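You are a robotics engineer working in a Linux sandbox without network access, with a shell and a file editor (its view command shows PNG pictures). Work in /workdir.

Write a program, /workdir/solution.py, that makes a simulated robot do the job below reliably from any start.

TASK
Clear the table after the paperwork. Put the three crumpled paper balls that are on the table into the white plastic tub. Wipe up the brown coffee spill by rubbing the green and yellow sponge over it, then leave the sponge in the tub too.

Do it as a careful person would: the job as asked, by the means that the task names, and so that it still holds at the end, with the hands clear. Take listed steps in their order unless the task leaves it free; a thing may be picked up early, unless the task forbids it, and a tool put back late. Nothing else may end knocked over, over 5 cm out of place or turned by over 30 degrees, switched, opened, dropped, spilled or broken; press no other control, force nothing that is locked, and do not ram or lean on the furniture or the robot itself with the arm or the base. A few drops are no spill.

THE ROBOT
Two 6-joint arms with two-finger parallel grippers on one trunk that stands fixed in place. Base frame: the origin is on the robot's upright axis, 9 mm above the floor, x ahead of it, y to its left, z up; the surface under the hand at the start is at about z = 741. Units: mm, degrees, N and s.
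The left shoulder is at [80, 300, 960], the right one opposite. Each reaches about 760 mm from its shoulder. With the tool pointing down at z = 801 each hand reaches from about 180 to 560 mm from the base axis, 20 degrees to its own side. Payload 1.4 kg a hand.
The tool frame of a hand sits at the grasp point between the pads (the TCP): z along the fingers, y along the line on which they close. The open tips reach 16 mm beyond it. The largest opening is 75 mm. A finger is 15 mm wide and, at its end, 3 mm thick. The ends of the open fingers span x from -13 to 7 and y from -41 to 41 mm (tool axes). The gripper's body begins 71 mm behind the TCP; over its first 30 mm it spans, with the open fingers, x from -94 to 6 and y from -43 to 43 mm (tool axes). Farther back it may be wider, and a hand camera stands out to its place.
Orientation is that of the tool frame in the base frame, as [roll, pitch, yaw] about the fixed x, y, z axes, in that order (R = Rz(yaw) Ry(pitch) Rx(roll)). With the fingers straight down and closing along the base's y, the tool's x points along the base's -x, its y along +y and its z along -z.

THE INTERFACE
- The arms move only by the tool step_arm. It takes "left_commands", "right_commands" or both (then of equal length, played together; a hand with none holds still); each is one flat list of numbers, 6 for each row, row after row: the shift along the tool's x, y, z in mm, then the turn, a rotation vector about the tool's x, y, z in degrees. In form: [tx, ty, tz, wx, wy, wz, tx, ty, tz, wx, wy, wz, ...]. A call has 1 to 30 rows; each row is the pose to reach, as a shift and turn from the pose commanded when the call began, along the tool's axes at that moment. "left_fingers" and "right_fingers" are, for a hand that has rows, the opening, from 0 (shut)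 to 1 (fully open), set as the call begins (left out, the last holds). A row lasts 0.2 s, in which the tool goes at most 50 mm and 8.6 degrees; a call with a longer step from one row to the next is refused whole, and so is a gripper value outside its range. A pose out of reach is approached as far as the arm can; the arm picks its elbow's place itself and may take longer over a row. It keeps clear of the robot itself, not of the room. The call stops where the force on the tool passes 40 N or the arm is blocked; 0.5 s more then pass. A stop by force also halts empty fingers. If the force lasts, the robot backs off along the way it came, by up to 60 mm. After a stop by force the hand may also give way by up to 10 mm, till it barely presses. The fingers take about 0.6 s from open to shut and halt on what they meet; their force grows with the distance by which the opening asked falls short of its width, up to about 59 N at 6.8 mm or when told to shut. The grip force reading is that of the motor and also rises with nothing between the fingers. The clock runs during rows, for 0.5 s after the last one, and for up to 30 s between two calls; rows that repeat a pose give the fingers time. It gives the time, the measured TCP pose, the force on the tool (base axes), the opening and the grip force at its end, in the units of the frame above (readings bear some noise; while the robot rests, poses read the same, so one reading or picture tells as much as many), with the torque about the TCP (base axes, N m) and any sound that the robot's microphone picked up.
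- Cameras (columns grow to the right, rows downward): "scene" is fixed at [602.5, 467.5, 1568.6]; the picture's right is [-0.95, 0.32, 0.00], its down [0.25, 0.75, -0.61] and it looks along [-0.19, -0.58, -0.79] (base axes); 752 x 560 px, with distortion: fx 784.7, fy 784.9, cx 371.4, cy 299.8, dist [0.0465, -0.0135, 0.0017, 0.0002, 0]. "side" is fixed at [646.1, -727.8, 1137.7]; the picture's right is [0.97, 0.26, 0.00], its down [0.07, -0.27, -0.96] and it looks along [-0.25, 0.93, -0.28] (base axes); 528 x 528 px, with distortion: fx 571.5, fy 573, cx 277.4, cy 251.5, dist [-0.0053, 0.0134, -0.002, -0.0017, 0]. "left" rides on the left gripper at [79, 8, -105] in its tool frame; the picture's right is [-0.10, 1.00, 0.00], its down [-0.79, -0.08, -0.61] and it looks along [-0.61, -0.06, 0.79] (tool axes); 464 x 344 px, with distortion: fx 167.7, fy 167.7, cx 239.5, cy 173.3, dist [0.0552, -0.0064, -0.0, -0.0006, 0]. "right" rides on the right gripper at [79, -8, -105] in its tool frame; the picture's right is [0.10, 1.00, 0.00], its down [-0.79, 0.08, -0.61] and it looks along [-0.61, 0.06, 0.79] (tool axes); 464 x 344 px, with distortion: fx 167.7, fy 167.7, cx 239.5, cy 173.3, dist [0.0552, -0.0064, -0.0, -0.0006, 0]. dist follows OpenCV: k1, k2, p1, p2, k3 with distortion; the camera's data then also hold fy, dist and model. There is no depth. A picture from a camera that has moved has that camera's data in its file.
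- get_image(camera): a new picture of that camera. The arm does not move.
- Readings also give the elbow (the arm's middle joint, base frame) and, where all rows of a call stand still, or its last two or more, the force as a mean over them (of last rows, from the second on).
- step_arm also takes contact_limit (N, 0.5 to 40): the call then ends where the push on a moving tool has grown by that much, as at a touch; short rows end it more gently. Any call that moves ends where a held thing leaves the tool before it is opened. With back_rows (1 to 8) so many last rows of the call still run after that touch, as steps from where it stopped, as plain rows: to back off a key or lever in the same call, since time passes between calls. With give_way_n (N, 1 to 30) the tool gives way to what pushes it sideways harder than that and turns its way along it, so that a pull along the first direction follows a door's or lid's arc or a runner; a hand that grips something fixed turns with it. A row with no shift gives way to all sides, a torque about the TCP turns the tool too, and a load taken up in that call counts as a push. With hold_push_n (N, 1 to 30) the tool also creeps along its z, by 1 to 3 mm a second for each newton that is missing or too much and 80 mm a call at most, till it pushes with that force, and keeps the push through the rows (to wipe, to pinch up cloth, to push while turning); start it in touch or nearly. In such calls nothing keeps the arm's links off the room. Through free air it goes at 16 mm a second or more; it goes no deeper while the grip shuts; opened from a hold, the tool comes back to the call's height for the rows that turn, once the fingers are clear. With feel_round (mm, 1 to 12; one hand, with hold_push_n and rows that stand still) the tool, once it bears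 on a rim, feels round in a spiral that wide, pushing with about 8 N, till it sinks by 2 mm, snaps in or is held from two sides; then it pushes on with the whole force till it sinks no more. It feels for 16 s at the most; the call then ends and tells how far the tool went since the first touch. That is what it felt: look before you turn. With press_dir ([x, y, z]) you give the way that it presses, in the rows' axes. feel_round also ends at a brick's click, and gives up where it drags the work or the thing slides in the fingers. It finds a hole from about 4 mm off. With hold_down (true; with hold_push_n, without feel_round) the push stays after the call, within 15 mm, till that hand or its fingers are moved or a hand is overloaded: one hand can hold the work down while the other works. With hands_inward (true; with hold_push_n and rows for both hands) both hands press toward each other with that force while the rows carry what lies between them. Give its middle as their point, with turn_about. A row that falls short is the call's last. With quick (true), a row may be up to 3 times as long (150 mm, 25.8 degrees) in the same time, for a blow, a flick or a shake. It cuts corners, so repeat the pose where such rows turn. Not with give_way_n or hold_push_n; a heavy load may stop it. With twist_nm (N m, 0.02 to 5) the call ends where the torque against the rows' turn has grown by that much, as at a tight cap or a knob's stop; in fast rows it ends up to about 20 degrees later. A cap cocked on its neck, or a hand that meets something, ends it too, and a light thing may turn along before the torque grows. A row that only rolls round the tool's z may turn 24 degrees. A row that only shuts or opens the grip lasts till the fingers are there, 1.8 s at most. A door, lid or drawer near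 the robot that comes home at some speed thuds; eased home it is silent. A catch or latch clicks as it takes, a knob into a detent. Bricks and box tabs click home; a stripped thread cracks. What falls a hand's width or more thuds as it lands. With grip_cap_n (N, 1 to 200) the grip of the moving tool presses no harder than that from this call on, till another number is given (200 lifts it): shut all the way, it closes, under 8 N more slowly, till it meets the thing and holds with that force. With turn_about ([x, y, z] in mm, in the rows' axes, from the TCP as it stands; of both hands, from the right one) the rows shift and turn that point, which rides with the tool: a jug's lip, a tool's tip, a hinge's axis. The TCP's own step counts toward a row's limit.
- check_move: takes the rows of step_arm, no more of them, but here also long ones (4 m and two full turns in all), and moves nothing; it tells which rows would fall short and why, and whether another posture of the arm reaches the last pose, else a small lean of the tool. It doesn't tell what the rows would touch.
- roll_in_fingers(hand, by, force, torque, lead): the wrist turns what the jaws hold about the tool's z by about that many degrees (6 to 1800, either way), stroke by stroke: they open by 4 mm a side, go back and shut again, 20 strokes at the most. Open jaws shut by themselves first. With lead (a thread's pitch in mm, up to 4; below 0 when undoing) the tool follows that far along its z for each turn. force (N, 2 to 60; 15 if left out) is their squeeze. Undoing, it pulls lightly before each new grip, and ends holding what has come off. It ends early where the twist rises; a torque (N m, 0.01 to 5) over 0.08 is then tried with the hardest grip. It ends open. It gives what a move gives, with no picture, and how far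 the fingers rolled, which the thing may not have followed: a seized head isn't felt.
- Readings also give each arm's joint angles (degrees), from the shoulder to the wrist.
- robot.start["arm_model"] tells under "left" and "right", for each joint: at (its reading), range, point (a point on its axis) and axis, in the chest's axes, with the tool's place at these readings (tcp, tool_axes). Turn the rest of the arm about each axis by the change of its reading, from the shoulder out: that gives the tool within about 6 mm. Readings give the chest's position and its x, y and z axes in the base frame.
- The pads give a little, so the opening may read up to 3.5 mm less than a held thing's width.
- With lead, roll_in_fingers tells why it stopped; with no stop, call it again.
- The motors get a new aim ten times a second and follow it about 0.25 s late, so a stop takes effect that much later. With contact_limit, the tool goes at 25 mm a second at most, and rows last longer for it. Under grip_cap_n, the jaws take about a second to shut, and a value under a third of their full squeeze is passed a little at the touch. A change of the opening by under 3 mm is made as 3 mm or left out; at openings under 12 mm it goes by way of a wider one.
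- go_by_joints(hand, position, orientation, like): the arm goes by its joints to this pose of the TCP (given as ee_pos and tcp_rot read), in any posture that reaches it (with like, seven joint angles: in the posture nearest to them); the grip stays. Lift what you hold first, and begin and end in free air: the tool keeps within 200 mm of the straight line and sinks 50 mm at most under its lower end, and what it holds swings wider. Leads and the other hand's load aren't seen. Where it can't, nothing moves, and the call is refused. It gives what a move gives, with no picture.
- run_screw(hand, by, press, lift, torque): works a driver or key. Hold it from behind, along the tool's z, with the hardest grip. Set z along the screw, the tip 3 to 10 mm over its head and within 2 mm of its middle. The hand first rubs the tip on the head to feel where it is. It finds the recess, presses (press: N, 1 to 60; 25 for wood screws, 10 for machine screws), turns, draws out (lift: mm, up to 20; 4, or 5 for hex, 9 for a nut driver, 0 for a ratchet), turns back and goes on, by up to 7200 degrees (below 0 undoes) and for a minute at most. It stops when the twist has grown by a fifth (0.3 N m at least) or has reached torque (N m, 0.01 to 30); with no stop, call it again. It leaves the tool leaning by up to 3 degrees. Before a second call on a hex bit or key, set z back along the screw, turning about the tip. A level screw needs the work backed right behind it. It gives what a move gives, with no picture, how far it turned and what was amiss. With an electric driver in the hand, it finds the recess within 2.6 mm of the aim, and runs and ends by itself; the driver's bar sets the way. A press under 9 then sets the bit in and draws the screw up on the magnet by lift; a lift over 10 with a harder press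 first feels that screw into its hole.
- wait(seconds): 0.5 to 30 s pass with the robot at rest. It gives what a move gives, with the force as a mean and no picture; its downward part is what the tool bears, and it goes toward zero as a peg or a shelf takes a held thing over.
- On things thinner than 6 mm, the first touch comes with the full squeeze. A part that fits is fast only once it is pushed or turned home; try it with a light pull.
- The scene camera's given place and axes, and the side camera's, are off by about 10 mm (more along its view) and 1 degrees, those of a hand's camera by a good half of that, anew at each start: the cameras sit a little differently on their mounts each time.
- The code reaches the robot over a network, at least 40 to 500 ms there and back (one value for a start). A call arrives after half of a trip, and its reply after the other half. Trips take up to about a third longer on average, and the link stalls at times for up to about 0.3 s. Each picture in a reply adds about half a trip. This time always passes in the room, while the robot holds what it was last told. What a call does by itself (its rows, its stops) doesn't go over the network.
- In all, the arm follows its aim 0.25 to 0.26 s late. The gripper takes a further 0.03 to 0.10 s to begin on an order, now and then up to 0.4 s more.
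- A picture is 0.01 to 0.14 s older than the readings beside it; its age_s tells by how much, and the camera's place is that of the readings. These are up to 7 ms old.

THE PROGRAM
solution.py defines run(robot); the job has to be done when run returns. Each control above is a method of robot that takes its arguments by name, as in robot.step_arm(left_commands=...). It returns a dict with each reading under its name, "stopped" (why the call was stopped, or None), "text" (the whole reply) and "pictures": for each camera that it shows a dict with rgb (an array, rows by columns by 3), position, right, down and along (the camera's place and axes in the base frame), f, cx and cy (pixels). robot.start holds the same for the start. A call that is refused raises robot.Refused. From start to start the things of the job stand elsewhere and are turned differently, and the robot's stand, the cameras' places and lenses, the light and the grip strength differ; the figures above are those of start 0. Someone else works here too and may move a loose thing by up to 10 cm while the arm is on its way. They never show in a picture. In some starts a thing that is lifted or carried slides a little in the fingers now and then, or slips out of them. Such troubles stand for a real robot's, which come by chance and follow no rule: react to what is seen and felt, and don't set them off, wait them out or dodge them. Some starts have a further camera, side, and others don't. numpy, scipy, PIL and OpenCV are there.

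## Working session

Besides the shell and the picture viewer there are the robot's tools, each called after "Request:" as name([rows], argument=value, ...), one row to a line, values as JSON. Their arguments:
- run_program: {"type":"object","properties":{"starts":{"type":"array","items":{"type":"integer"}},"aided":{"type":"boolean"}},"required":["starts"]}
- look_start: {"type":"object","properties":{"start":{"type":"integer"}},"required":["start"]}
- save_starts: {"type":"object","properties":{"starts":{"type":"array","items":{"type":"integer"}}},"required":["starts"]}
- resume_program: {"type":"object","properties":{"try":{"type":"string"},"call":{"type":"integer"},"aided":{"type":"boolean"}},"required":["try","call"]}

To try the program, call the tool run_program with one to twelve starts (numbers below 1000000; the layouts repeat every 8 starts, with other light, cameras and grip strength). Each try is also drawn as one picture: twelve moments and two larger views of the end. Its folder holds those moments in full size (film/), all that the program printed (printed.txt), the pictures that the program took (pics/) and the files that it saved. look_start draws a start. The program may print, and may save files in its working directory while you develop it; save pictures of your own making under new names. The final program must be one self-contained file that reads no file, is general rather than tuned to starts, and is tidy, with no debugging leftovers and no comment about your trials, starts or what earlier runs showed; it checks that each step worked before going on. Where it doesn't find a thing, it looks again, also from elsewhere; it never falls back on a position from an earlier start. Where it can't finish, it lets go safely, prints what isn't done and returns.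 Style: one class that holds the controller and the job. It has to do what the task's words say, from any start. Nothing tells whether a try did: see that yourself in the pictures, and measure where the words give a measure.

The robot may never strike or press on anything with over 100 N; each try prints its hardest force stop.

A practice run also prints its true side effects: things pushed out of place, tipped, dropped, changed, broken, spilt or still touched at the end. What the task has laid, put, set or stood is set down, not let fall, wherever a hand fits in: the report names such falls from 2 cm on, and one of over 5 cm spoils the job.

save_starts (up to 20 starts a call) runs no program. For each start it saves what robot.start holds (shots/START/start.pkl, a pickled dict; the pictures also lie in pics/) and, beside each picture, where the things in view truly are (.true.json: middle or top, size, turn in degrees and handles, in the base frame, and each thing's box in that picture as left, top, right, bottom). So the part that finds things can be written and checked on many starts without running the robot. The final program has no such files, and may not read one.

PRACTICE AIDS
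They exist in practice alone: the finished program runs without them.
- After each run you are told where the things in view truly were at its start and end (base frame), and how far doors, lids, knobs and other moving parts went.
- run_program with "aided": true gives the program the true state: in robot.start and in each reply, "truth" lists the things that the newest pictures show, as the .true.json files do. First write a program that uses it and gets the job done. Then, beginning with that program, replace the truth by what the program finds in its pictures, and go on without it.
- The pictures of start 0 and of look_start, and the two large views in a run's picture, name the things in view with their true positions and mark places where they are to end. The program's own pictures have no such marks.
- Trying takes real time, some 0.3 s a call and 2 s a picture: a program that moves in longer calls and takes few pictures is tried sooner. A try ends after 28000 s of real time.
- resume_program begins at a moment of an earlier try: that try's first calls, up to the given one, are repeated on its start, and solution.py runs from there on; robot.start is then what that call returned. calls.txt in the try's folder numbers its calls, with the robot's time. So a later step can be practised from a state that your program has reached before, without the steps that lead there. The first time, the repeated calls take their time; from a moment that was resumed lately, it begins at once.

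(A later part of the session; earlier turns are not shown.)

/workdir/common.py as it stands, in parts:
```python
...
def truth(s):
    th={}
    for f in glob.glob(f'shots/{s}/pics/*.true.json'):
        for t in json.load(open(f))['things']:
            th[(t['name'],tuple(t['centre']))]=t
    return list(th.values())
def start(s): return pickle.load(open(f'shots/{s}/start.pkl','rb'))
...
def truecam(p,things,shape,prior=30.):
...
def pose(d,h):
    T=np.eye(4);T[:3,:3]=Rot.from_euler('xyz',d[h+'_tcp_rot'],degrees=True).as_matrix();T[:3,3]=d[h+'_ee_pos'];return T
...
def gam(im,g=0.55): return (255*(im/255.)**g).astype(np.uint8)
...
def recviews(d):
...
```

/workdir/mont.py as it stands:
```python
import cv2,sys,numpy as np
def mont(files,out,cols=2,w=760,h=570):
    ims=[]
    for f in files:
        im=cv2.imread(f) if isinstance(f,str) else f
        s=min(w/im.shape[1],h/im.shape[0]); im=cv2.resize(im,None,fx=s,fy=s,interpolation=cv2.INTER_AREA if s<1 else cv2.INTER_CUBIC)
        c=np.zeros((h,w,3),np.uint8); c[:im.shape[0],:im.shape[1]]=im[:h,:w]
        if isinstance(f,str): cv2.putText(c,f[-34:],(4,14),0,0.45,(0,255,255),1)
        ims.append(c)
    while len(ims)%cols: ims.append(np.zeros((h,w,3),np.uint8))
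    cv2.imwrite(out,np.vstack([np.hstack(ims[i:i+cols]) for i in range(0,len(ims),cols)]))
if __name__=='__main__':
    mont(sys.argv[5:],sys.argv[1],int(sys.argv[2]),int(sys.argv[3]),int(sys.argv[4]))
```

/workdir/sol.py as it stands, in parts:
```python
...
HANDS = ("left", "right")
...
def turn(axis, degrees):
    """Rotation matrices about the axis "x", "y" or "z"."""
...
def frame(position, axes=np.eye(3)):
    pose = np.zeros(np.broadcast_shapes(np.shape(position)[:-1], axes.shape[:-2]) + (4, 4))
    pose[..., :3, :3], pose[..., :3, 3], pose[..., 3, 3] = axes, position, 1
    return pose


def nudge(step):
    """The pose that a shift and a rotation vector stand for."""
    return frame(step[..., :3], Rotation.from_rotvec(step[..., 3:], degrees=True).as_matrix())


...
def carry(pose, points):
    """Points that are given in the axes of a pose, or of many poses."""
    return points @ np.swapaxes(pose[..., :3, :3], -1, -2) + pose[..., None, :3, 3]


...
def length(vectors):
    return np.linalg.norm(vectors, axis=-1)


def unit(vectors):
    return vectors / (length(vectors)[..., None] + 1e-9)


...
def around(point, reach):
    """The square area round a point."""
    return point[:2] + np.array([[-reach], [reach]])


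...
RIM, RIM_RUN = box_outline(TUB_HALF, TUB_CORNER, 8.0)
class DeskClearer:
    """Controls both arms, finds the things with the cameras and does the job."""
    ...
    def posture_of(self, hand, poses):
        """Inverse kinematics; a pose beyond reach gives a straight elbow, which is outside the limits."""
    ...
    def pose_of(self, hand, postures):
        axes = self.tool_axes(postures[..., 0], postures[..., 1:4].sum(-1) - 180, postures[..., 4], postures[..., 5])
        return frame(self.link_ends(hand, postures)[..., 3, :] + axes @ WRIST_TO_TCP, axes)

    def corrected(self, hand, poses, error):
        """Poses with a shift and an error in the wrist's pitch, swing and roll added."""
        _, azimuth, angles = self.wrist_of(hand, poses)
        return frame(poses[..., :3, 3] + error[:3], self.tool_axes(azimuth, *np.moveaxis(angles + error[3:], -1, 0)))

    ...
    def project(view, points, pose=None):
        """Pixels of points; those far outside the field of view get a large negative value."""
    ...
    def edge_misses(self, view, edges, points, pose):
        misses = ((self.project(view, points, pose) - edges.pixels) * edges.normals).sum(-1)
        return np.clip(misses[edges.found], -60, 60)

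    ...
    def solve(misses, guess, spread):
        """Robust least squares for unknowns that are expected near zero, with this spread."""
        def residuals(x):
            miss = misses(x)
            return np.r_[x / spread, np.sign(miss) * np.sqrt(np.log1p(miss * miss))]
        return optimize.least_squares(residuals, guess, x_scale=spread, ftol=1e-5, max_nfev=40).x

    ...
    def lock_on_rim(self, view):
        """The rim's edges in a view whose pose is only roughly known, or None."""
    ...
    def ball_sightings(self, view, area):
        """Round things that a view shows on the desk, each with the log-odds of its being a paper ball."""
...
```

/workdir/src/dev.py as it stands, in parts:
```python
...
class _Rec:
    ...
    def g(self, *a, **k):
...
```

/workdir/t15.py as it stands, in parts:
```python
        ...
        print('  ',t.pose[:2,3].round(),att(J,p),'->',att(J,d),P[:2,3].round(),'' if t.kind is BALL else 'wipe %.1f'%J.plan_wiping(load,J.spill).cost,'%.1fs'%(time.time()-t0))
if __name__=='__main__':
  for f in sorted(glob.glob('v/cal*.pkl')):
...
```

Request:
run_program(starts=[0,3,4,34], aided=true)

```text
start 0: the program ran to its end; ended at 338 s after 154 calls; force stops 0; side effects: tub was pushed out of place; picture: runs/008_start0/film.png
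truly, at the start (base frame, mm): paper ball middle [610.0, -200.0, 762.0], turned -171.0 degrees; white tub middle [460.0, 64.0, 791.0], turned -176.0 degrees; paper ball middle [565.0, -95.0, 762.0], turned -83.0 degrees; paper ball middle [715.0, 25.0, 761.0], turned -58.0 degrees; sponge middle [425.0, -96.0, 758.0]; loose job slip middle [552.0, 431.0, 742.0], its own corners [[514.0, 482.0, 741.0], [517.0, 377.0, 741.0], [591.0, 380.0, 741.0], [587.0, 485.0, 742.0]], 100% lying open; rubber stamp middle [528.0, 560.0, 780.0], turned -96.0 degrees; stapler arm middle [704.0, -343.0, 781.0], turned to -0.0 degrees (shut 0.0, open 5.0); staple magazine middle [703.0, -327.0, 765.0], slid to 0.0 (shut 0.0, open 60.0); staple carrier middle [704.0, -344.0, 769.0], turned to -0.0 degrees (shut 0.0, open 10.0); eraser middle [662.0, 143.0, 747.0], turned -156.0 degrees; slip pad middle [655.0, 468.0, 745.0], turned -81.0 degrees; stapler middle [704.0, -344.0, 749.0], turned -177.0 degrees; third printed page middle [414.0, -665.0, 741.0], its own corners [[511.0, -481.0, 741.0], [295.0, -494.0, 741.0], [317.0, -849.0, 745.0], [532.0, -836.0, 743.0]], 100% lying open; second printed page middle [416.0, -667.0, 742.0], its own corners [[515.0, -483.0, 742.0], [299.0, -494.0, 742.0], [317.0, -850.0, 745.0], [533.0, -839.0, 743.0]], 100% lying open; first printed page middle [415.0, -668.0, 742.0], its own corners [[513.0, -484.0, 742.0], [298.0, -496.0, 742.0], [317.0, -851.0, 746.0], [533.0, -840.0, 744.0]], 100% lying open
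truly, at the end (base frame, mm): paper ball middle [419.0, 43.0, 765.0], turned 168.0 degrees; white tub middle [386.0, 40.0, 791.0], turned 177.0 degrees; paper ball middle [297.0, 40.0, 765.0], turned -100.0 degrees; paper ball middle [363.0, 3.0, 764.0], turned 1.0 degrees; sponge middle [343.0, 61.0, 780.0]
truly, parts that move: stapler arm turns from 0 (shut) to 5 (open) degrees: -0 at the start, -0 to -0 on the way, -0 at the end; staple magazine slides from 0 (shut) to 60 (open) mm: 0 at the start, 0 to 0 on the way, 0 at the end; staple carrier turns from 0 (shut) to 10 (open) degrees: -0 at the start, -0 to -0 on the way, -0 at the end; punch lever turns from 0 (shut) to 17 (open) degrees: -0 at the start, -0 to -0 on the way, -0 at the end; punch pins slides from 0 (shut) to 9 (open) mm: -0 at the start, -0 to -0 on the way, -0 at the end
calls 154 cpu 26

start 3: the program ran to its end; ended at 455 s after 207 calls; force stops 0; side effects: none; picture: runs/008_start3/film.png
truly, at the start (base frame, mm): paper ball middle [670.0, -48.0, 772.0], turned -117.0 degrees; white tub middle [344.0, 187.0, 802.0], turned -178.0 degrees; paper ball middle [452.0, 15.0, 773.0], turned -16.0 degrees; paper ball middle [686.0, 76.0, 772.0], turned 67.0 degrees; sponge middle [260.0, 17.0, 768.0]; eraser middle [549.0, 259.0, 758.0], turned -158.0 degrees; stapler arm middle [575.0, -228.0, 792.0], turned to -0.0 degrees (shut 0.0, open 5.0); staple carrier middle [575.0, -229.0, 780.0], turned to -0.0 degrees (shut 0.0, open 10.0); staple magazine middle [574.0, -212.0, 776.0], slid to 0.0 (shut 0.0, open 60.0); stapler middle [575.0, -229.0, 760.0], turned -178.0 degrees; loose job slip middle [448.0, 551.0, 753.0], its own corners [[411.0, 604.0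, 752.0], [411.0, 499.0, 752.0], [485.0, 499.0, 752.0], [485.0, 604.0, 752.0]], 100% lying open; cardboard tray middle [558.0, -504.0, 777.0], turned -178.0 degrees; third printed page middle [274.0, -540.0, 752.0], its own corners [[377.0, -359.0, 752.0], [161.0, -365.0, 752.0], [171.0, -721.0, 756.0], [387.0, -715.0, 754.0]], 100% lying open; second printed page middle [276.0, -542.0, 753.0], its own corners [[381.0, -362.0, 753.0], [165.0, -366.0, 753.0], [172.0, -721.0, 756.0], [387.0, -718.0, 754.0]], 100% lying open; first printed page middle [275.0, -543.0, 753.0], its own corners [[379.0, -363.0, 753.0], [164.0, -367.0, 753.0], [172.0, -723.0, 757.0], [387.0, -718.0, 755.0]], 100% lying open; marker pen middle [708.0, 290.0, 761.0], turned -163.0 degrees
truly, at the end (base frame, mm): white tub middle [335.0, 194.0, 802.0], turned -179.0 degrees; paper ball middle [253.0, 193.0, 776.0], turned 18.0 degrees; paper ball middle [307.0, 231.0, 775.0], turned 2.0 degrees; sponge middle [411.0, 189.0, 771.0]; third printed page middle [274.0, -540.0, 752.0], its own corners [[377.0, -359.0, 752.0], [161.0, -365.0, 752.0], [171.0, -721.0, 756.0], [387.0, -715.0, 754.0]], 100% lying open; first printed page middle [275.0, -543.0, 753.0], its own corners [[379.0, -363.0, 753.0], [164.0, -367.0, 753.0], [172.0, -723.0, 757.0], [387.0, -718.0, 755.0]], 100% lying open; second printed page middle [276.0, -542.0, 753.0], its own corners [[381.0, -362.0, 753.0], [165.0, -366.0, 753.0], [172.0, -721.0, 756.0], [387.0, -718.0, 754.0]], 100% lying open; loose job slip middle [448.0, 551.0, 753.0], its own corners [[411.0, 604.0, 752.0], [411.0, 499.0, 752.0], [485.0, 499.0, 752.0], [485.0, 604.0, 752.0]], 100% lying open
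truly, parts that move: stapler arm turns from 0 (shut) to 5 (open) degrees: -0 at the start, -0 to -0 on the way, -0 at the end; staple carrier turns from 0 (shut) to 10 (open) degrees: -0 at the start, -0 to -0 on the way, -0 at the end; staple magazine slides from 0 (shut) to 60 (open) mm: 0 at the start, 0 to 0 on the way, 0 at the end; punch lever turns from 0 (shut) to 17 (open) degrees: -0 at the start, -0 to -0 on the way, -0 at the end; punch pins slides from 0 (shut) to 9 (open) mm: -0 at the start, -0 to -0 on the way, -0 at the end; ink pad lid turns from 0 (shut) to 178 (open) degrees: 178 at the start, 178 to 178 on the way, 178 at the end
calls 207 cpu 39

start 4: the program ran to its end; ended at 360 s after 168 calls; force stops 0; side effects: none; picture: runs/008_start4/film.png
truly, at the start (base frame, mm): paper ball middle [316.0, -602.0, 765.0], turned 66.0 degrees; white tub middle [440.0, -201.0, 794.0], turned 141.0 degrees; paper ball middle [388.0, -433.0, 765.0], turned -2.0 degrees; paper ball middle [680.0, -457.0, 764.0], turned 121.0 degrees; sponge middle [228.0, -294.0, 761.0]; stapler arm middle [341.0, -665.0, 784.0], turned to -0.0 degrees (shut 0.0, open 5.0); staple carrier middle [340.0, -666.0, 772.0], turned to -0.0 degrees (shut 0.0, open 10.0); staple magazine middle [351.0, -653.0, 768.0], slid to 0.0 (shut 0.0, open 60.0); stapler middle [340.0, -666.0, 752.0], turned 140.0 degrees; cardboard tray middle [146.0, -863.0, 769.0], turned 141.0 degrees; second printed page middle [-90.0, -705.0, 745.0], its own corners [[107.0, -639.0, 745.0], [-58.0, -499.0, 745.0], [-288.0, -771.0, 748.0], [-123.0, -911.0, 747.0]], 100% lying open; third printed page middle [-91.0, -702.0, 745.0], its own corners [[105.0, -634.0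, 745.0], [-61.0, -496.0, 745.0], [-288.0, -771.0, 748.0], [-122.0, -908.0, 746.0]], 100% lying open; first printed page middle [-92.0, -705.0, 745.0], its own corners [[105.0, -638.0, 745.0], [-61.0, -500.0, 745.0], [-289.0, -773.0, 749.0], [-123.0, -911.0, 747.0]], 100% lying open
truly, at the end (base frame, mm): paper ball middle [390.0, -211.0, 768.0], turned -180.0 degrees; white tub middle [440.0, -201.0, 795.0], turned 141.0 degrees; paper ball middle [373.0, -151.0, 767.0], turned -49.0 degrees; paper ball middle [441.0, -199.0, 767.0], turned 90.0 degrees; sponge middle [472.0, -268.0, 795.0]; stapler arm middle [341.0, -665.0, 784.0], turned to -0.0 degrees (shut 0.0, open 5.0); staple carrier middle [340.0, -666.0, 772.0], turned to -0.0 degrees (shut 0.0, open 10.0); third printed page middle [-91.0, -702.0, 745.0], its own corners [[105.0, -634.0, 745.0], [-61.0, -496.0, 745.0], [-288.0, -771.0, 748.0], [-122.0, -908.0, 746.0]], 100% lying open; second printed page middle [-90.0, -705.0, 745.0], its own corners [[107.0, -639.0, 745.0], [-58.0, -499.0, 745.0], [-288.0, -771.0, 748.0], [-123.0, -911.0, 747.0]], 100% lying open; staple magazine middle [351.0, -653.0, 768.0], slid to 0.0 (shut 0.0, open 60.0); first printed page middle [-92.0, -705.0, 745.0], its own corners [[105.0, -638.0, 745.0], [-61.0, -500.0, 745.0], [-289.0, -773.0, 749.0], [-123.0, -911.0, 747.0]], 100% lying open; stapler middle [340.0, -666.0, 752.0], turned 140.0 degrees
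truly, parts that move: stapler arm turns from 0 (shut) to 5 (open) degrees: -0 at the start, -0 to -0 on the way, -0 at the end; staple carrier turns from 0 (shut) to 10 (open) degrees: -0 at the start, -0 to -0 on the way, -0 at the end; staple magazine slides from 0 (shut) to 60 (open) mm: 0 at the start, 0 to 0 on the way, 0 at the end; punch lever turns from 0 (shut) to 17 (open) degrees: -0 at the start, -0 to -0 on the way, -0 at the end; punch pins slides from 0 (shut) to 9 (open) mm: -0 at the start, -0 to -0 on the way, -0 at the end
calls 168 cpu 31

start 34: the program ran to its end; ended at 581 s after 232 calls; force stops 0; side effects: none; picture: runs/008_start34/film.png
truly, at the start (base frame, mm): paper ball middle [689.0, -131.0, 772.0], turned 120.0 degrees; white tub middle [513.0, 129.0, 802.0], turned -174.0 degrees; paper ball middle [728.0, 94.0, 773.0], turned -92.0 degrees; paper ball middle [734.0, 16.0, 772.0], turned -98.0 degrees; sponge middle [448.0, -162.0, 768.0]; loose job slip middle [594.0, 499.0, 753.0], its own corners [[554.0, 549.0, 752.0], [560.0, 444.0, 752.0], [634.0, 449.0, 752.0], [627.0, 554.0, 752.0]], 100% lying open; third printed page middle [490.0, -601.0, 752.0], its own corners [[581.0, -414.0, 752.0], [366.0, -434.0, 752.0], [399.0, -788.0, 756.0], [614.0, -768.0, 754.0]], 100% lying open; second printed page middle [493.0, -602.0, 753.0], its own corners [[586.0, -416.0, 753.0], [370.0, -434.0, 753.0], [400.0, -788.0, 756.0], [615.0, -771.0, 754.0]], 100% lying open; first printed page middle [492.0, -604.0, 753.0], its own corners [[584.0, -417.0, 753.0], [369.0, -436.0, 753.0], [400.0, -790.0, 757.0], [615.0, -772.0, 755.0]], 100% lying open; eraser middle [713.0, 215.0, 758.0], turned -154.0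 degrees; stapler arm middle [770.0, -270.0, 792.0], turned to -0.0 degrees (shut 0.0, open 5.0); rubber stamp middle [566.0, 627.0, 791.0], turned -94.0 degrees; staple carrier middle [770.0, -271.0, 780.0], turned to -0.0 degrees (shut 0.0, open 10.0); staple magazine middle [769.0, -254.0, 776.0], slid to 0.0 (shut 0.0, open 60.0); stapler middle [770.0, -271.0, 760.0], turned -175.0 degrees; slip pad middle [696.0, 540.0, 756.0], turned -79.0 degrees
truly, at the end (base frame, mm): paper ball middle [695.0, -118.0, 772.0], turned 84.0 degrees; white tub middle [513.0, 129.0, 802.0], turned -174.0 degrees; paper ball middle [728.0, 94.0, 773.0], turned -92.0 degrees; paper ball middle [734.0, 16.0, 772.0], turned -98.0 degrees; sponge middle [460.0, 133.0, 771.0]
truly, parts that move: stapler arm turns from 0 (shut) to 5 (open) degrees: -0 at the start, -0 to -0 on the way, -0 at the end; staple carrier turns from 0 (shut) to 10 (open) degrees: -0 at the start, -0 to -0 on the way, -0 at the end; staple magazine slides from 0 (shut) to 60 (open) mm: 0 at the start, 0 to 0 on the way, 0 at the end; punch lever turns from 0 (shut) to 17 (open) degrees: -0 at the start, -0 to -0 on the way, -0 at the end; punch pins slides from 0 (shut) to 9 (open) mm: -0 at the start, -0 to -0 on the way, -0 at the end
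calls 232 cpu 37
```

```bash
cd /workdir && cat > lg <<'E'
#!/bin/bash
grep -v 'set_fingers .* 75.0' runs/$1/log.txt | sed 's/|-0 t0//g; s/\[v:scene, v:[a-z]*, v:[a-z]*, v:[a-z]*, v:[a-z]*\]//; s/ -> None w/ w/; s/votes=/v/g; s/cost=/c/g; s/total=/T/g; s/score=/s/g; s/#[0-9]*-/#/; s/  */ /g; s/plan_grasp [a-z]* [BS]([^)]*)[^>]*>/plan/; s/refind [BS]([^)]*)[^[]*/refind /; s/set_fingers/fing/; s/v://g' | cut -c1-${2:-230}
E
chmod +x lg; ./lg 008_start0; echo; ./lg 008_start34 | head -60
```

```text
#34 calibrate -> {'scene', 'right', 'left', 'side'} (454 65 838|4 t0){'left': [-2.7, 2.0, -2.5, 0.9, -1.7, 0.5], 'right': [2.8, -3.1, 0.1, 3.9, -0.1, 1.4]}
#34 take_stock -> None [B(552 -95 763) v16.1, B(593 -194 762) v11.7, B(701 22 762) v11.0, S(418 -93 756|80 t0) s1.0][ 507 -249 741]
#34 plan l(551 -94 771|1 t45) c5.0 T4.6 
#34 plan r(551 -95 768|13 t20) c0.8 T0.7 
#37 track_tub [right] -> False (454 65 838|4 t0)
#37 track_tub [right, scene] -> True (454 67 838|3 t0)
#37 refind [right, scene] 140 -> B(561 -95 763) v5.3 
#37 plan r(561 -95 768|22 t20) c0.8 T0.7 
#40 refind [right, right] 40 -3.0 -> B(563 -94 763) v9.7 
#45 fing right 0 16.0 w=38.4 f=10.2 tool (561 -95 765|22 t20) trail [-1 -1 -5] F[-9.1, -2.7, 1.3]
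#47 pick_up B(552 -95 763) v16.1 -> True Brg[-1 0 3]
#49 track_tub [right] -> True (455 68 838|4 t0)
#51 track_tub [right] -> True (454 71 838|4 t0)
#54 fing right 60.0 w=60.5 f=0.1 tool (377 66 772|-1 t6) trail [ -3 -2 -10] F[1.7, 0.7, 2.6]
#57 set_down (376 65 770|-1 t5) 45 -> B(378 66 770|-2 t0) 
#59 track_tub [right] -> True (457 67 838|3 t0)
#59 balls_in_tub right -> [[379 65 767]] 
#59 sponge_in_tub right -> False 
#59 plan l(694 26 777|-63 t57) c19.9 T21.3 
#59 plan r(695 17 777|57 t60) c10.0 T11.4 
#62 track_tub [right] -> True (520 125 838|92 t0)
#62 refind [right, scene] 140 -> B(710 22 763) v4.6 
#62 plan r(705 17 778|26 t60) c11.0 T14.1 
#65 refind [right, right] 40 -3.0 -> B(718 34 765) v4.3 
#70 fing right 0 16.0 w=40.1 f=11.7 tool (716 29 790|26 t61) trail [ -5 2 -18] F[-7.2, -5.9, 6.0]
#72 pick_up B(701 22 762) v11.0 -> True Brg[20 0 16]
#74 track_tub [right] -> True (411 79 838|178 t0)
#76 track_tub [right] -> True (401 75 838|1 t0)
#78 track_tub [right] -> True (403 73 838|1 t0)
#81 fing right 60.0 w=59.8 f=0.2 tool (387 60 789|77 t16) trail [-1 -3 -7] F[-0.9, 0.2, 1.8]
#84 set_down (385 58 788|78 t15) 45 -> B(384 45 768|77 t0) 
#86 track_tub [right] -> True (404 73 838|1 t0)
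#86 balls_in_tub right -> [[320 75 767], [378 41 767]] 
#86 sponge_in_tub right -> False 
#86 plan l(588 -191 776|-73 t62) c12.9 T14.3 
#86 plan r(597 -194 768|1 t24) c0.8 T5.5 
#89 track_tub [right] -> False (404 73 838|1 t0)
#89 track_tub [right, scene] -> True (402 70 838|1 t0)
#89 refind [right, scene] 140 -> B(605 -203 763) v4.4 
#89 plan r(604 -203 768|20 t24) c0.8 T5.4 
#92 refind [right, right] 40 -3.0 -> B(609 -202 763) v8.4 
#97 fing right 0 16.0 w=36.4 f=11.2 tool (606 -202 765|20 t24) trail [-1 -1 -6] F[-2.9, 0.9, 1.9]
#99 pick_up B(598 -194 763) v3.6 -> True Brg[-1 0 2]
#101 track_tub [right] -> True (402 75 838|-179 t0)
#103 track_tub [right] -> True (402 74 838|1 t0)
#105 track_tub [right] -> False (402 74 838|1 t0)
#108 fing right 60.0 w=60.4 f=0.1 tool (432 74 767|3 t20) trail [ 0 -3 -7] F[-2.8, -2.8, 1.0]
#111 set_down (433 74 768|3 t20) 45 -> B(435 76 768|3 t0) 
#113 track_tub [right] -> True (402 75 838|1 t0)
#113 balls_in_tub right -> [[320 79 767], [406 63 767], [362 37 767]] 
#113 sponge_in_tub right -> False 
#113 stow 3 -> True 
#113 plan l(417 -94 769|-100 t21) c2.9 T12.7 
#113 plan r(418 -92 769|80 t30) c0.6 T1.2 
#116 track_tub [right] -> True (405 69 838|180 t0)
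#116 refind [right, scene] 140 -> S(420 -95 756|80 t0) s1.0 
#116 plan r(420 -94 769|80 t30) c0.6 T1.3 
#119 refind [right] 40 -3.0 -> S(425 -92 756|81 t0) s1.0 
#124 fing right 0 20.0 w=25.8 f=15.4 tool (428 -89 771|81 t31) trail [-5 -3 -7] F[1.8, 1.6, 2.0]
#126 pick_up S(418 -93 756|80 t0) s1.0 -> True Srg[11 0 11]
#136 rub arr(12, 4, 4) -> None 
#140 coffee_left [right, right] -> arr(0, 3) 
#140 wipe -> True 
#142 track_tub [right] -> True (402 75 838|-179 t0)
#144 track_tub [right] -> False (402 75 838|-179 t0)
#147 fing right 68.0 w=67.7 f=0.2 tool (358 86 793|2 t37) trail [ -8 -13 -23] F[-0.2, -1.1, 4.4]
#150 set_down (350 74 779|3 t35) 45 -> S(359 93 785|3 t0) 
#152 track_tub [right] -> True (381 44 838|177 t0)
#152 balls_in_tub right -> [[345 12 767], [397 48 767]] 
#152 sponge_in_tub right -> True 
#152 stow 1 -> True 

#34 calibrate -> {'left', 'right', 'scene', 'side'} (509 130 847|5 t0){'left': [-1.2, -1.9, -1.2, -2.3, 2.3, -1.2], 'right': [0.8, 0.5, 0.1, 2.9, 1.2, -6.1]}
#34 take_stock -> None [B(672 -125 772) v12.5, B(722 11 772) v8.6, B(721 92 772) v7.7, S(443 -157 765|24 t0) s0.9][ 570 -181 750]
#34 plan l(715 94 787|-17 t60) c34.7 T34.4 
#34 plan r cinf Tinf 
#37 track_tub [left] -> True (514 131 847|4 t0)
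#37 refind [left, scene] 140 -> B(720 99 772) v3.8 
#37 plan l(716 95 783|-27 t59) c36.0 T35.6 
#40 refind [left, left] 40 -3.0 -> None 
#41 pick_up B(721 92 772) v7.7 -> False None
#41 plan l(735 11 785|17 t68) c63.5 T63.5 
#41 plan r(738 -3 785|4 t65) c18.8 T22.2 
#46 track_tub [right] -> True (563 195 847|102 t0)
#46 refind [right, scene] 140 -> B(724 14 772) v2.5 
#46 plan r(718 8 786|5 t59) c10.2 T19.2 
#49 refind [right, right] 40 -3.0 -> B(739 28 775) v3.6 
#50 plan r(730 27 788|46 t66) c35.5 T44.5 
#53 refind [right, right] 40 -3.0 -> B(753 33 775) v3.6 
#54 plan r cinf Tinf 
#54 pick_up B(744 6 772) v1.2 -> False None
#54 plan l(725 101 784|-26 t59) c35.2 T37.1 
#54 plan r cinf Tinf 
#59 track_tub [left] -> True (513 132 847|4 t0)
#59 refind [left, scene] 140 -> B(720 99 772) v4.0 
#59 plan l(717 96 784|-27 t57) c34.4 T34.1 
#62 refind [left, left] 40 -3.0 -> None 
#63 pick_up B(729 105 772) v5.2 -> False None
#63 plan l(717 19 786|17 t63) c35.0 T34.7 
#63 plan r(717 14 787|45 t61) c11.1 T14.4 
#68 track_tub [right] -> False (513 132 847|4 t0)
#68 track_tub [right, scene] -> True (510 133 847|5 t0)
#68 refind [right, scene] 140 -> B(729 19 772) v2.3 
#68 plan r(723 10 785|5 t62) c13.8 T17.2 
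#71 refind [right, right] 40 -3.0 -> B(744 32 774) v3.1 
#72 plan r(734 31 787|56 t68) c65.2 T65.2 
#72 pick_up B(725 16 772) v0.9 -> False None
#72 plan l(723 100 783|-26 t59) c34.1 T33.8 
#72 plan r cinf Tinf 
#77 track_tub [left] -> True (514 131 847|4 t0)
#77 refind [left, scene] 140 -> B(720 99 772) v3.8 
#77 plan l(716 96 783|-27 t59) c35.5 T35.2 
#80 refind [left, left] 40 -3.0 -> None 
#82 pick_up B(727 103 772) v4.8 -> False None
#82 plan l(717 18 786|17 t63) c33.8 T33.4 
#82 plan r(718 12 787|45 t61) c11.1 T14.4 
#87 track_tub [right] -> False (514 131 847|4 t0)
#87 track_tub [right, scene] -> True (511 134 847|5 t0)
#87 refind [right, scene] 140 -> B(729 19 772) v2.3 
#87 plan r(723 10 785|5 t62) c13.8 T17.2 
#90 refind [right, right] 40 -3.0 -> B(743 32 774) v3.1 
#91 plan r(733 30 787|56 t68) c64.0 T64.0 
#91 pick_up B(726 14 772) v0.6 -> False None
#91 plan l(723 99 783|-27 t59) c35.0 T34.7 
#91 plan r cinf Tinf 
#96 track_tub [left] -> True (514 131 847|4 t0)
#96 refind [left, scene] 140 -> B(720 100 772) v3.8 
#96 plan l(716 96 783|-27 t59) c35.9 T35.6 
#99 refind [left, left] 40 -3.0 -> None 
#100 pick_up B(727 103 772) v4.8 -> False None
#100 plan l(734 11 785|17 t68) c63.4 T63.4 
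#100 plan r(737 -3 785|4 t65) c18.6 T22.0 
```

```bash
cd /workdir && cat > show.py <<'E'
# show.py run:call,call run:call ...  -> v/a.png with true things drawn through the calibrated camera
from common import *
from sol import *
from mont import mont
import sys
I=[]
for a in sys.argv[1:]:
    d,ns=a.split(':');J,V,_=recviews('runs/'+d)
    for n in map(int,ns.split(',')):
        v=[v for v in V if v.n<=n][-1];im=gam(v.picture['rgb'][...,::-1],.65).copy()
        for t in v.truth or []:
            if t['name'] in('paper ball','sponge'): cv2.drawMarker(im,tuple(J.project(v,np.array([t['centre']]))[0].round().astype(int)),(0,0,255),0,8)
        cv2.putText(im,f'{d[4:]} {v.n}',(4,14),0,.5,(0,255,255));I.append(im)
mont(I,'v/a.png',min(4,len(I)),400,297)
E
python show.py 008_start0:61,65,144,152 008_start34:36,40,49,53; ./lg 008_start34 | sed -n '61,200p' | grep -v 'plan\|track_tub' | tail -22
```

```text
#166 refind [left, scene] 140 -> B(720 99 772) v4.0 
#169 refind [left, left] 40 -3.0 -> None 
#170 pick_up B(728 104 772) v5.0 -> False None
#175 refind [right, scene] 140 -> B(729 19 772) v2.4 
#178 refind [right, right] 40 -3.0 -> B(743 33 774) v3.2 
#179 pick_up B(725 15 772) v0.9 -> False None
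#184 refind [left, scene] 140 -> B(720 99 772) v4.0 
#187 refind [left, left] 40 -3.0 -> None 
#189 pick_up B(727 103 772) v4.9 -> False None
#189 stow 3 -> False 
#194 refind [right, scene] 140 -> S(444 -158 765|24 t0) s1.0 
#197 refind [right] 40 -3.0 -> S(453 -157 765|24 t0) s1.0 
#202 fing right 0 20.0 w=27.0 f=15.2 tool (456 -155 778|24 t31) trail [-4 -2 -6] F[0.0, -0.6, 0.9]
#204 pick_up S(443 -157 765|24 t0) s0.9 -> True Srg[10 0 10]
#214 rub arr(12, 4, 4) -> None 
#218 coffee_left [right, right] -> arr(0, 3) 
#218 wipe -> True 
#225 fing right 68.0 w=68.0 f=0.2 tool (461 145 790|14 t36) trail [ -2 0 -15] F[-3.0, -5.5, 1.5]
#228 set_down (460 145 790|14 t36) 45 -> S(459 147 781|14 t0) 
#230 balls_in_tub right -> [[423 173 776]] 
#230 sponge_in_tub right -> True 
#230 stow 1 -> True 
```

View /workdir/v/a.png

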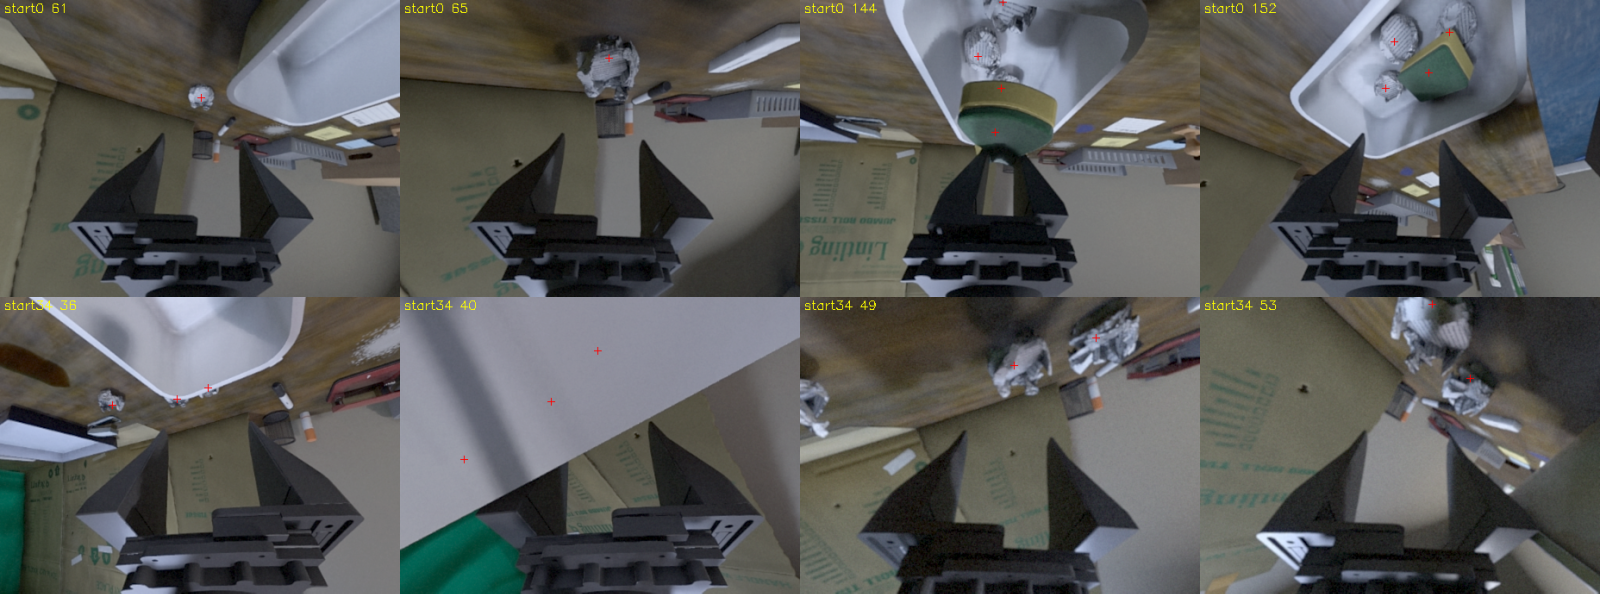

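```bash
cd /workdir && cat > t18.py <<'E'
from common import *
from sol import *
import sys
np.set_printoptions(precision=1,suppress=True,linewidth=200)
out=[]
for d in sorted(glob.glob('runs/00[78]*')):
    J,V,V0=recviews(d)
    for v in V:
        if v.name not in HANDS or not v.truth: continue
        p=dict(v.picture,position=v.pose[:3,3],right=v.pose[:3,0],down=v.pose[:3,1],along=v.pose[:3,2])
        x,nk,nb,rms,sd=truecam(p,v.truth,v.log.shape,prior=15)
        if sd[:3].max()>3.5 or rms>1.2: continue
        cam=frame(v.pose[:3,3]+x[:3],Rot.from_rotvec(x[3:],degrees=True).as_matrix()@v.pose[:3,:3]);q=v.postures[v.name]
        true=cam@np.linalg.inv(J.mount[v.name]);bel=v.pose@np.linalg.inv(J.mount[v.name]);A=turn('z',-q[0])
        desk=[t for t in truth(int(d.split('start')[1])) if t['name']=='white tub'][0]['centre'][2]-50
        out.append((d,v.name,q,true,J.pose_of(v.name,q),sd))
        if d[5:] in sys.argv[1:]: print(d[9:],v.n,v.name[0],q.round().astype(int),'cam',A@x[:3],'tcp',A@(true-bel)[:3,3],'rot',A@x[3:],'sd%.1f'%sd[:3].max(),'desk%.0f'%(desk-J.desk))
pickle.dump(out,open('v/truepose.pkl','wb'))
E
python t18.py 008_start0 008_start3 | awk 'NR%1==0' | head -64
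```

```text
(no output)
```

```bash
cd /workdir && python - <<'E'
from common import *
from sol import *
np.set_printoptions(precision=1,suppress=True,linewidth=200)
J,V,V0=recviews('runs/008_start0')
for v in V[2:20:2]:
    if v.name not in HANDS: continue
    p=dict(v.picture,position=v.pose[:3,3],right=v.pose[:3,0],down=v.pose[:3,1],along=v.pose[:3,2])
    print(v.n,len(v.truth),truecam(p,v.truth,v.log.shape,prior=15))
print(V[4].truth[:2])
E
```

```text
8 7 (array([0., 0., 0., 0., 0., 0.]), 0, 0, 0, array([7.5, 7.5, 7.5, 5. , 5. , 5. ]))
12 6 (array([0., 0., 0., 0., 0., 0.]), 0, 0, 0, array([7.5, 7.5, 7.5, 5. , 5. , 5. ]))
16 6 (array([0., 0., 0., 0., 0., 0.]), 0, 0, 0, array([7.5, 7.5, 7.5, 5. , 5. , 5. ]))
22 5 (array([0., 0., 0., 0., 0., 0.]), 0, 0, 0, array([7.5, 7.5, 7.5, 5. , 5. , 5. ]))
26 5 (array([0., 0., 0., 0., 0., 0.]), 0, 0, 0, array([7.5, 7.5, 7.5, 5. , 5. , 5. ]))
30 6 (array([0., 0., 0., 0., 0., 0.]), 0, 0, 0, array([7.5, 7.5, 7.5, 5. , 5. , 5. ]))
36 10 (array([0., 0., 0., 0., 0., 0.]), 0, 0, 0, array([7.5, 7.5, 7.5, 5. , 5. , 5. ]))
40 11 (array([0., 0., 0., 0., 0., 0.]), 0, 0, 0, array([7.5, 7.5, 7.5, 5. , 5. , 5. ]))
51 7 (array([0., 0., 0., 0., 0., 0.]), 0, 0, 0, array([7.5, 7.5, 7.5, 5. , 5. , 5. ]))
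[{'name': 'paper ball', 'centre': [610.0, -200.0, 762.0], 'size': [55.0, 50.0, 46.0], 'yaw': -171.0, 'tilt': 15, 'foot_top_z': [730.0, 793.0]}, {'name': 'white tub', 'centre': [460.0, 64.0, 791.0], 'size': [270.0, 170.0, 100.0], 'yaw': -176.0, 'tilt': 0, 'foot_top_z': [741.0, 841.0]}]
```

```bash
cd /workdir && cat > t18.py <<'E'
from common import *
from sol import *
import sys
out={}
for d in sorted(glob.glob('runs/00[789]*')):
    J,V,V0=recviews(d)
    for v in V:
        if v.name not in HANDS or not v.truth: continue
        o=SimpleNamespace(n=v.n,q=v.postures[v.name],read=v.told@np.linalg.inv(J.told_mount[v.name]),edges=None,balls=[],view=SimpleNamespace(picture={k:x for k,x in v.picture.items() if k!='rgb'},log=np.zeros(v.log.shape[:2]+(0,))))
        tub=[t for t in v.truth if t['name']=='white tub']
        if tub and tub[0]['tilt']==0:
            J.tub=o.tub=frame(np.array(tub[0]['centre'])+[0,0,50],turn('z',tub[0]['yaw']));o.edges=J.lock_on_rim(v)
        for t in v.truth:
            if t['name']=='paper ball' and t['centre'][2]<J.desk+35:
                c=np.array(t['centre']);S=[g for g in J.ball_sightings(v,around(c,50)) if g.odds>2 and length(np.cross(g.middle-c,unit(c-v.pose[:3,3])))<20]
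                if S: o.balls.append((c,J.project(v,S[0].middle[None])[0],length(c-v.pose[:3,3])))
        if o.edges or o.balls: out.setdefault((d,v.name),[J.mount[v.name],J.error[v.name],[]])[2].append(o)
pickle.dump(out,open('v/obs.pkl','wb'))
E
python t18.py; cat > t19.py <<'E'
from common import *
from sol import *
np.set_printoptions(precision=1,suppress=True,linewidth=200)
O=pickle.load(open('v/obs.pkl','rb'));J=DeskClearer(SimpleNamespace(start=start(0)))
def jo(h,T,d): return J.pose_of(h,J.posture_of(h,T)+d)
M={'cur':(lambda h,T,x:J.corrected(h,T,x),[5]*3+[5]*3),
 'joint':(lambda h,T,x:jo(h,T,x),[5]*6),
 'tool':(lambda h,T,x:T@nudge(x),[8]*3+[5]*3),
 'base':(lambda h,T,x:frame(T[:,:3,3]+x[:3],nudge(x)[:3,:3]@T[:,:3,:3]),[5]*6),
 'cur+t':(lambda h,T,x:J.corrected(h,T,x[:6])@frame(x[6:]),[5]*9),
 'cur+j':(lambda h,T,x:J.corrected(h,jo(h,T,np.r_[x[6:],0,0,0]),x[:6]),[5]*9),
 'joint+t':(lambda h,T,x:jo(h,T,x[:6])@nudge(x[6:]),[5]*6+[8]*3+[2]*3)}
def res(key,f,x,split=False):
    mount,_,obs=O[key];P=f(key[1],np.array([o.read for o in obs]),x)@mount;a=[];b=[]
    for o,p in zip(obs,P):
        if o.edges: a.append(J.edge_misses(o.view,o.edges,carry(o.tub,RIM),p))
        for c,u,dist in o.balls: b.append((J.project(o.view,c[None],p)[0]-u)/(0.5+300/dist))
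    return (np.concatenate(a),np.concatenate(b)) if split else np.concatenate([m/2 for m in a]+b)
if __name__=='__main__':
  for key in O:
    if len(O[key][2])<9: continue
    print(key,len(O[key][2]),O[key][1])
    for n,(f,sp) in M.items():
        x=np.zeros(len(sp))
        for sc in(8,1): x=J.solve(lambda x:res(key,f,x)/sc,x,np.array(sp,float))
        a,b=res(key,f,x,1);print('   %-8s rim %.2f ball %.2f'%(n,np.median(abs(a)),np.sqrt(np.mean(b**2))),x)
E
python t19.py
```

```text
('runs/007_start2', 'left') 14 [-2.9 -2.   0.4 -3.   2.4 -1.5]
   cur      rim 1.05 ball 1.64 [-1.5 -3.2  2.8 -3.5  2.8 -0.9]
   joint    rim 0.90 ball 2.68 [-1.3 -0.7  0.2 -1.7  2.3 -0.1]
   tool     rim 1.06 ball 3.68 [-4.2 -0.2  0.  -1.9 -2.9  1.7]
   base     rim 1.18 ball 2.34 [ 4.5 -3.1  1.7  2.1 -2.9 -0.8]
   cur+t    rim 0.66 ball 1.71 [-0.8 -1.   2.6 -2.6  2.3 -1.  -5.2  0.4  1.6]
   cur+j    rim 1.04 ball 1.97 [-5.5  1.3 -1.1 -1.6  2.3 -0.8 -0.2  1.  -2.2]
   joint+t  rim 0.64 ball 1.88 [-0.3 -0.7  0.8 -1.8  1.4 -0.5 -0.3 -3.3 -1.1 -0.8 -1.4  0.2]
('runs/008_start0', 'right') 28 [ 2.8 -3.1  0.1  3.9 -0.1  1.4]
   cur      rim 1.13 ball 2.77 [ 7.1 -8.6 -2.   2.8  0.3  1.7]
   joint    rim 1.25 ball 2.75 [-0.9  1.4 -1.8  2.4 -0.   1.8]
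   tool     rim 1.69 ball 4.46 [  6.7 -10.3   5.5  -0.6   0.9  -0.8]
   base     rim 1.32 ball 2.97 [ 6.  -8.8 -2.6 -2.1  1.3  1.6]
   cur+t    rim 1.14 ball 2.79 [  6.2  -8.1 -11.7   2.6   0.3   1.6  -2.   -1.   -9.2]
   cur+j    rim 0.85 ball 2.01 [15.2 -1.8 17.   0.3 -0.3  1.6  0.2  1.2  2. ]
   joint+t  rim 1.06 ball 3.06 [-1.2  1.5 -0.   0.7  0.2  1.8 -4.8  1.1 -9.   0.1  0.5 -0.3]
('runs/008_start3', 'left') 16 [-5.   2.9 -0.6  1.7  0.4 -2.6]
   cur      rim 1.01 ball 2.03 [ 4.9  0.9  1.7  1.5  0.3 -2.8]
   joint    rim 0.98 ball 2.51 [-0.3  2.  -2.8  2.2  0.5 -2.5]
   tool     rim 0.97 ball 1.74 [-4.7  3.  -1.6 -0.1  1.2  2.7]
   base     rim 1.35 ball 2.06 [ 3.2 -2.   2.4  2.1  0.6 -2.5]
   cur+t    rim 0.65 ball 1.59 [-0.9 -1.5 -6.5  1.   0.4 -2.9 -4.1  4.1 -7.4]
   cur+j    rim 0.92 ball 2.07 [ 4.6  4.6 -1.8  1.9  0.7 -2.  -0.9 -0.7 -0.1]
   joint+t  rim 0.60 ball 1.94 [ 0.5  0.4 -0.4  0.9 -0.6 -2.8 -4.9  0.1 -0.3 -0.6  0.2  0.4]
('runs/008_start3', 'right') 15 [ 4.9 -6.2 -1.1  6.5 -0.1  4.2]
   cur      rim 1.54 ball 4.64 [ 14.1 -14.3 -12.5   4.4   0.6   4.3]
   joint    rim 1.43 ball 2.42 [-1.3  3.1 -3.1  4.1 -0.3  4.6]
   tool     rim 2.56 ball 3.89 [ 13.6 -16.2   9.9  -0.1   3.2  -3.2]
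   base     rim 1.85 ball 5.66 [ 14.2 -14.8 -13.2  -3.6   1.2   4.1]
   cur+t    rim 1.18 ball 4.88 [ 10.3 -11.1 -18.    4.4   0.7   4.2  -0.9  -5.3  -6. ]
   cur+j    rim 1.06 ball 3.05 [19.4 -1.6 20.4  1.6  0.2  4.8 -0.2  2.   2.7]
   joint+t  rim 0.97 ball 2.86 [-1.1  2.6 -1.   2.9 -0.6  4.3 -6.7 -4.2 -5.4 -0.8  1.  -0.5]
('runs/008_start34', 'left') 14 [-1.2 -1.9 -1.2 -2.3  2.3 -1.2]
   cur      rim 0.52 ball 2.16 [ 1.8 -3.2  3.3 -2.4  2.4 -0.8]
   joint    rim 0.78 ball 1.68 [-1.1 -0.9  0.5 -1.6  2.4 -0. ]
   tool     rim 0.82 ball 5.33 [-3.8 -3.2 -1.9 -2.5 -2.2  0.8]
   base     rim 1.09 ball 2.50 [ 3.3 -3.7  4.2  2.1 -2.6 -0.4]
   cur+t    rim 0.45 ball 2.20 [ 0.8 -3.7 -0.4 -2.3  2.4 -0.6 -3.   1.2 -2.2]
   cur+j    rim 0.53 ball 2.33 [ 0.4 -2.2  5.2 -2.3  2.4 -0.7 -0.1  0.6 -0.5]
   joint+t  rim 0.61 ball 1.97 [-1.1 -0.2  0.2 -1.4  2.2  0.1  0.2 -0.2 -2.4 -0.2 -0.8 -0. ]
('runs/008_start34', 'right') 29 [ 0.8  0.5  0.1  2.9  1.2 -6.1]
   cur      rim 1.15 ball 3.39 [-4.4  3.7 -1.5  2.1 -0.8 -6.1]
   joint    rim 1.11 ball 2.53 [-0.6  1.3 -1.9  2.3  0.4 -6. ]
   tool     rim 1.40 ball 3.84 [ 1.6  3.5 -3.   0.6  2.5  5.7]
   base     rim 1.92 ball 3.92 [-7.3  3.3 -0.3  1.4  3.5 -8. ]
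   cur+t    rim 0.98 ball 2.10 [  1.8  -3.3 -13.6   2.5   0.   -5.3  -4.    1.9 -17.1]
   cur+j    rim 1.10 ball 2.57 [ 6.5 -7.  27.   0.7  0.3 -5.9  0.7  2.3  0.6]
   joint+t  rim 0.83 ball 2.09 [ -0.6   1.6  -1.1   1.9   0.6  -4.8  -8.1   0.  -12.1   0.3   1.    0.8]
('runs/008_start4', 'right') 25 [ 0.9  6.9 -0.7 -2.8 -0.2 -0.5]
   cur      rim 0.57 ball 2.47 [ 1.5  0.9  2.6 -2.4 -0.3 -0.3]
   joint    rim 0.74 ball 2.68 [-0.1 -1.5  1.4 -2.   0.1 -0.1]
   tool     rim 0.82 ball 3.47 [-1.   2.  -1.6  0.6 -2.8  0.6]
   base     rim 0.89 ball 3.31 [ 2.3  0.9  2.6  0.2 -2.   0. ]
   cur+t    rim 0.56 ball 2.35 [-1.1 -0.1 -1.1 -2.6 -0.2 -0.4 -2.8  0.5 -3.1]
   cur+j    rim 0.59 ball 2.46 [-1.4 -2.   2.3 -1.8 -0.2 -0.5  0.3  0.6 -1. ]
   joint+t  rim 0.60 ball 2.47 [-0.1 -0.8  0.9 -1.5  0.1 -0.2  0.3  0.3 -1.4  0.2 -0.9  0. ]
```

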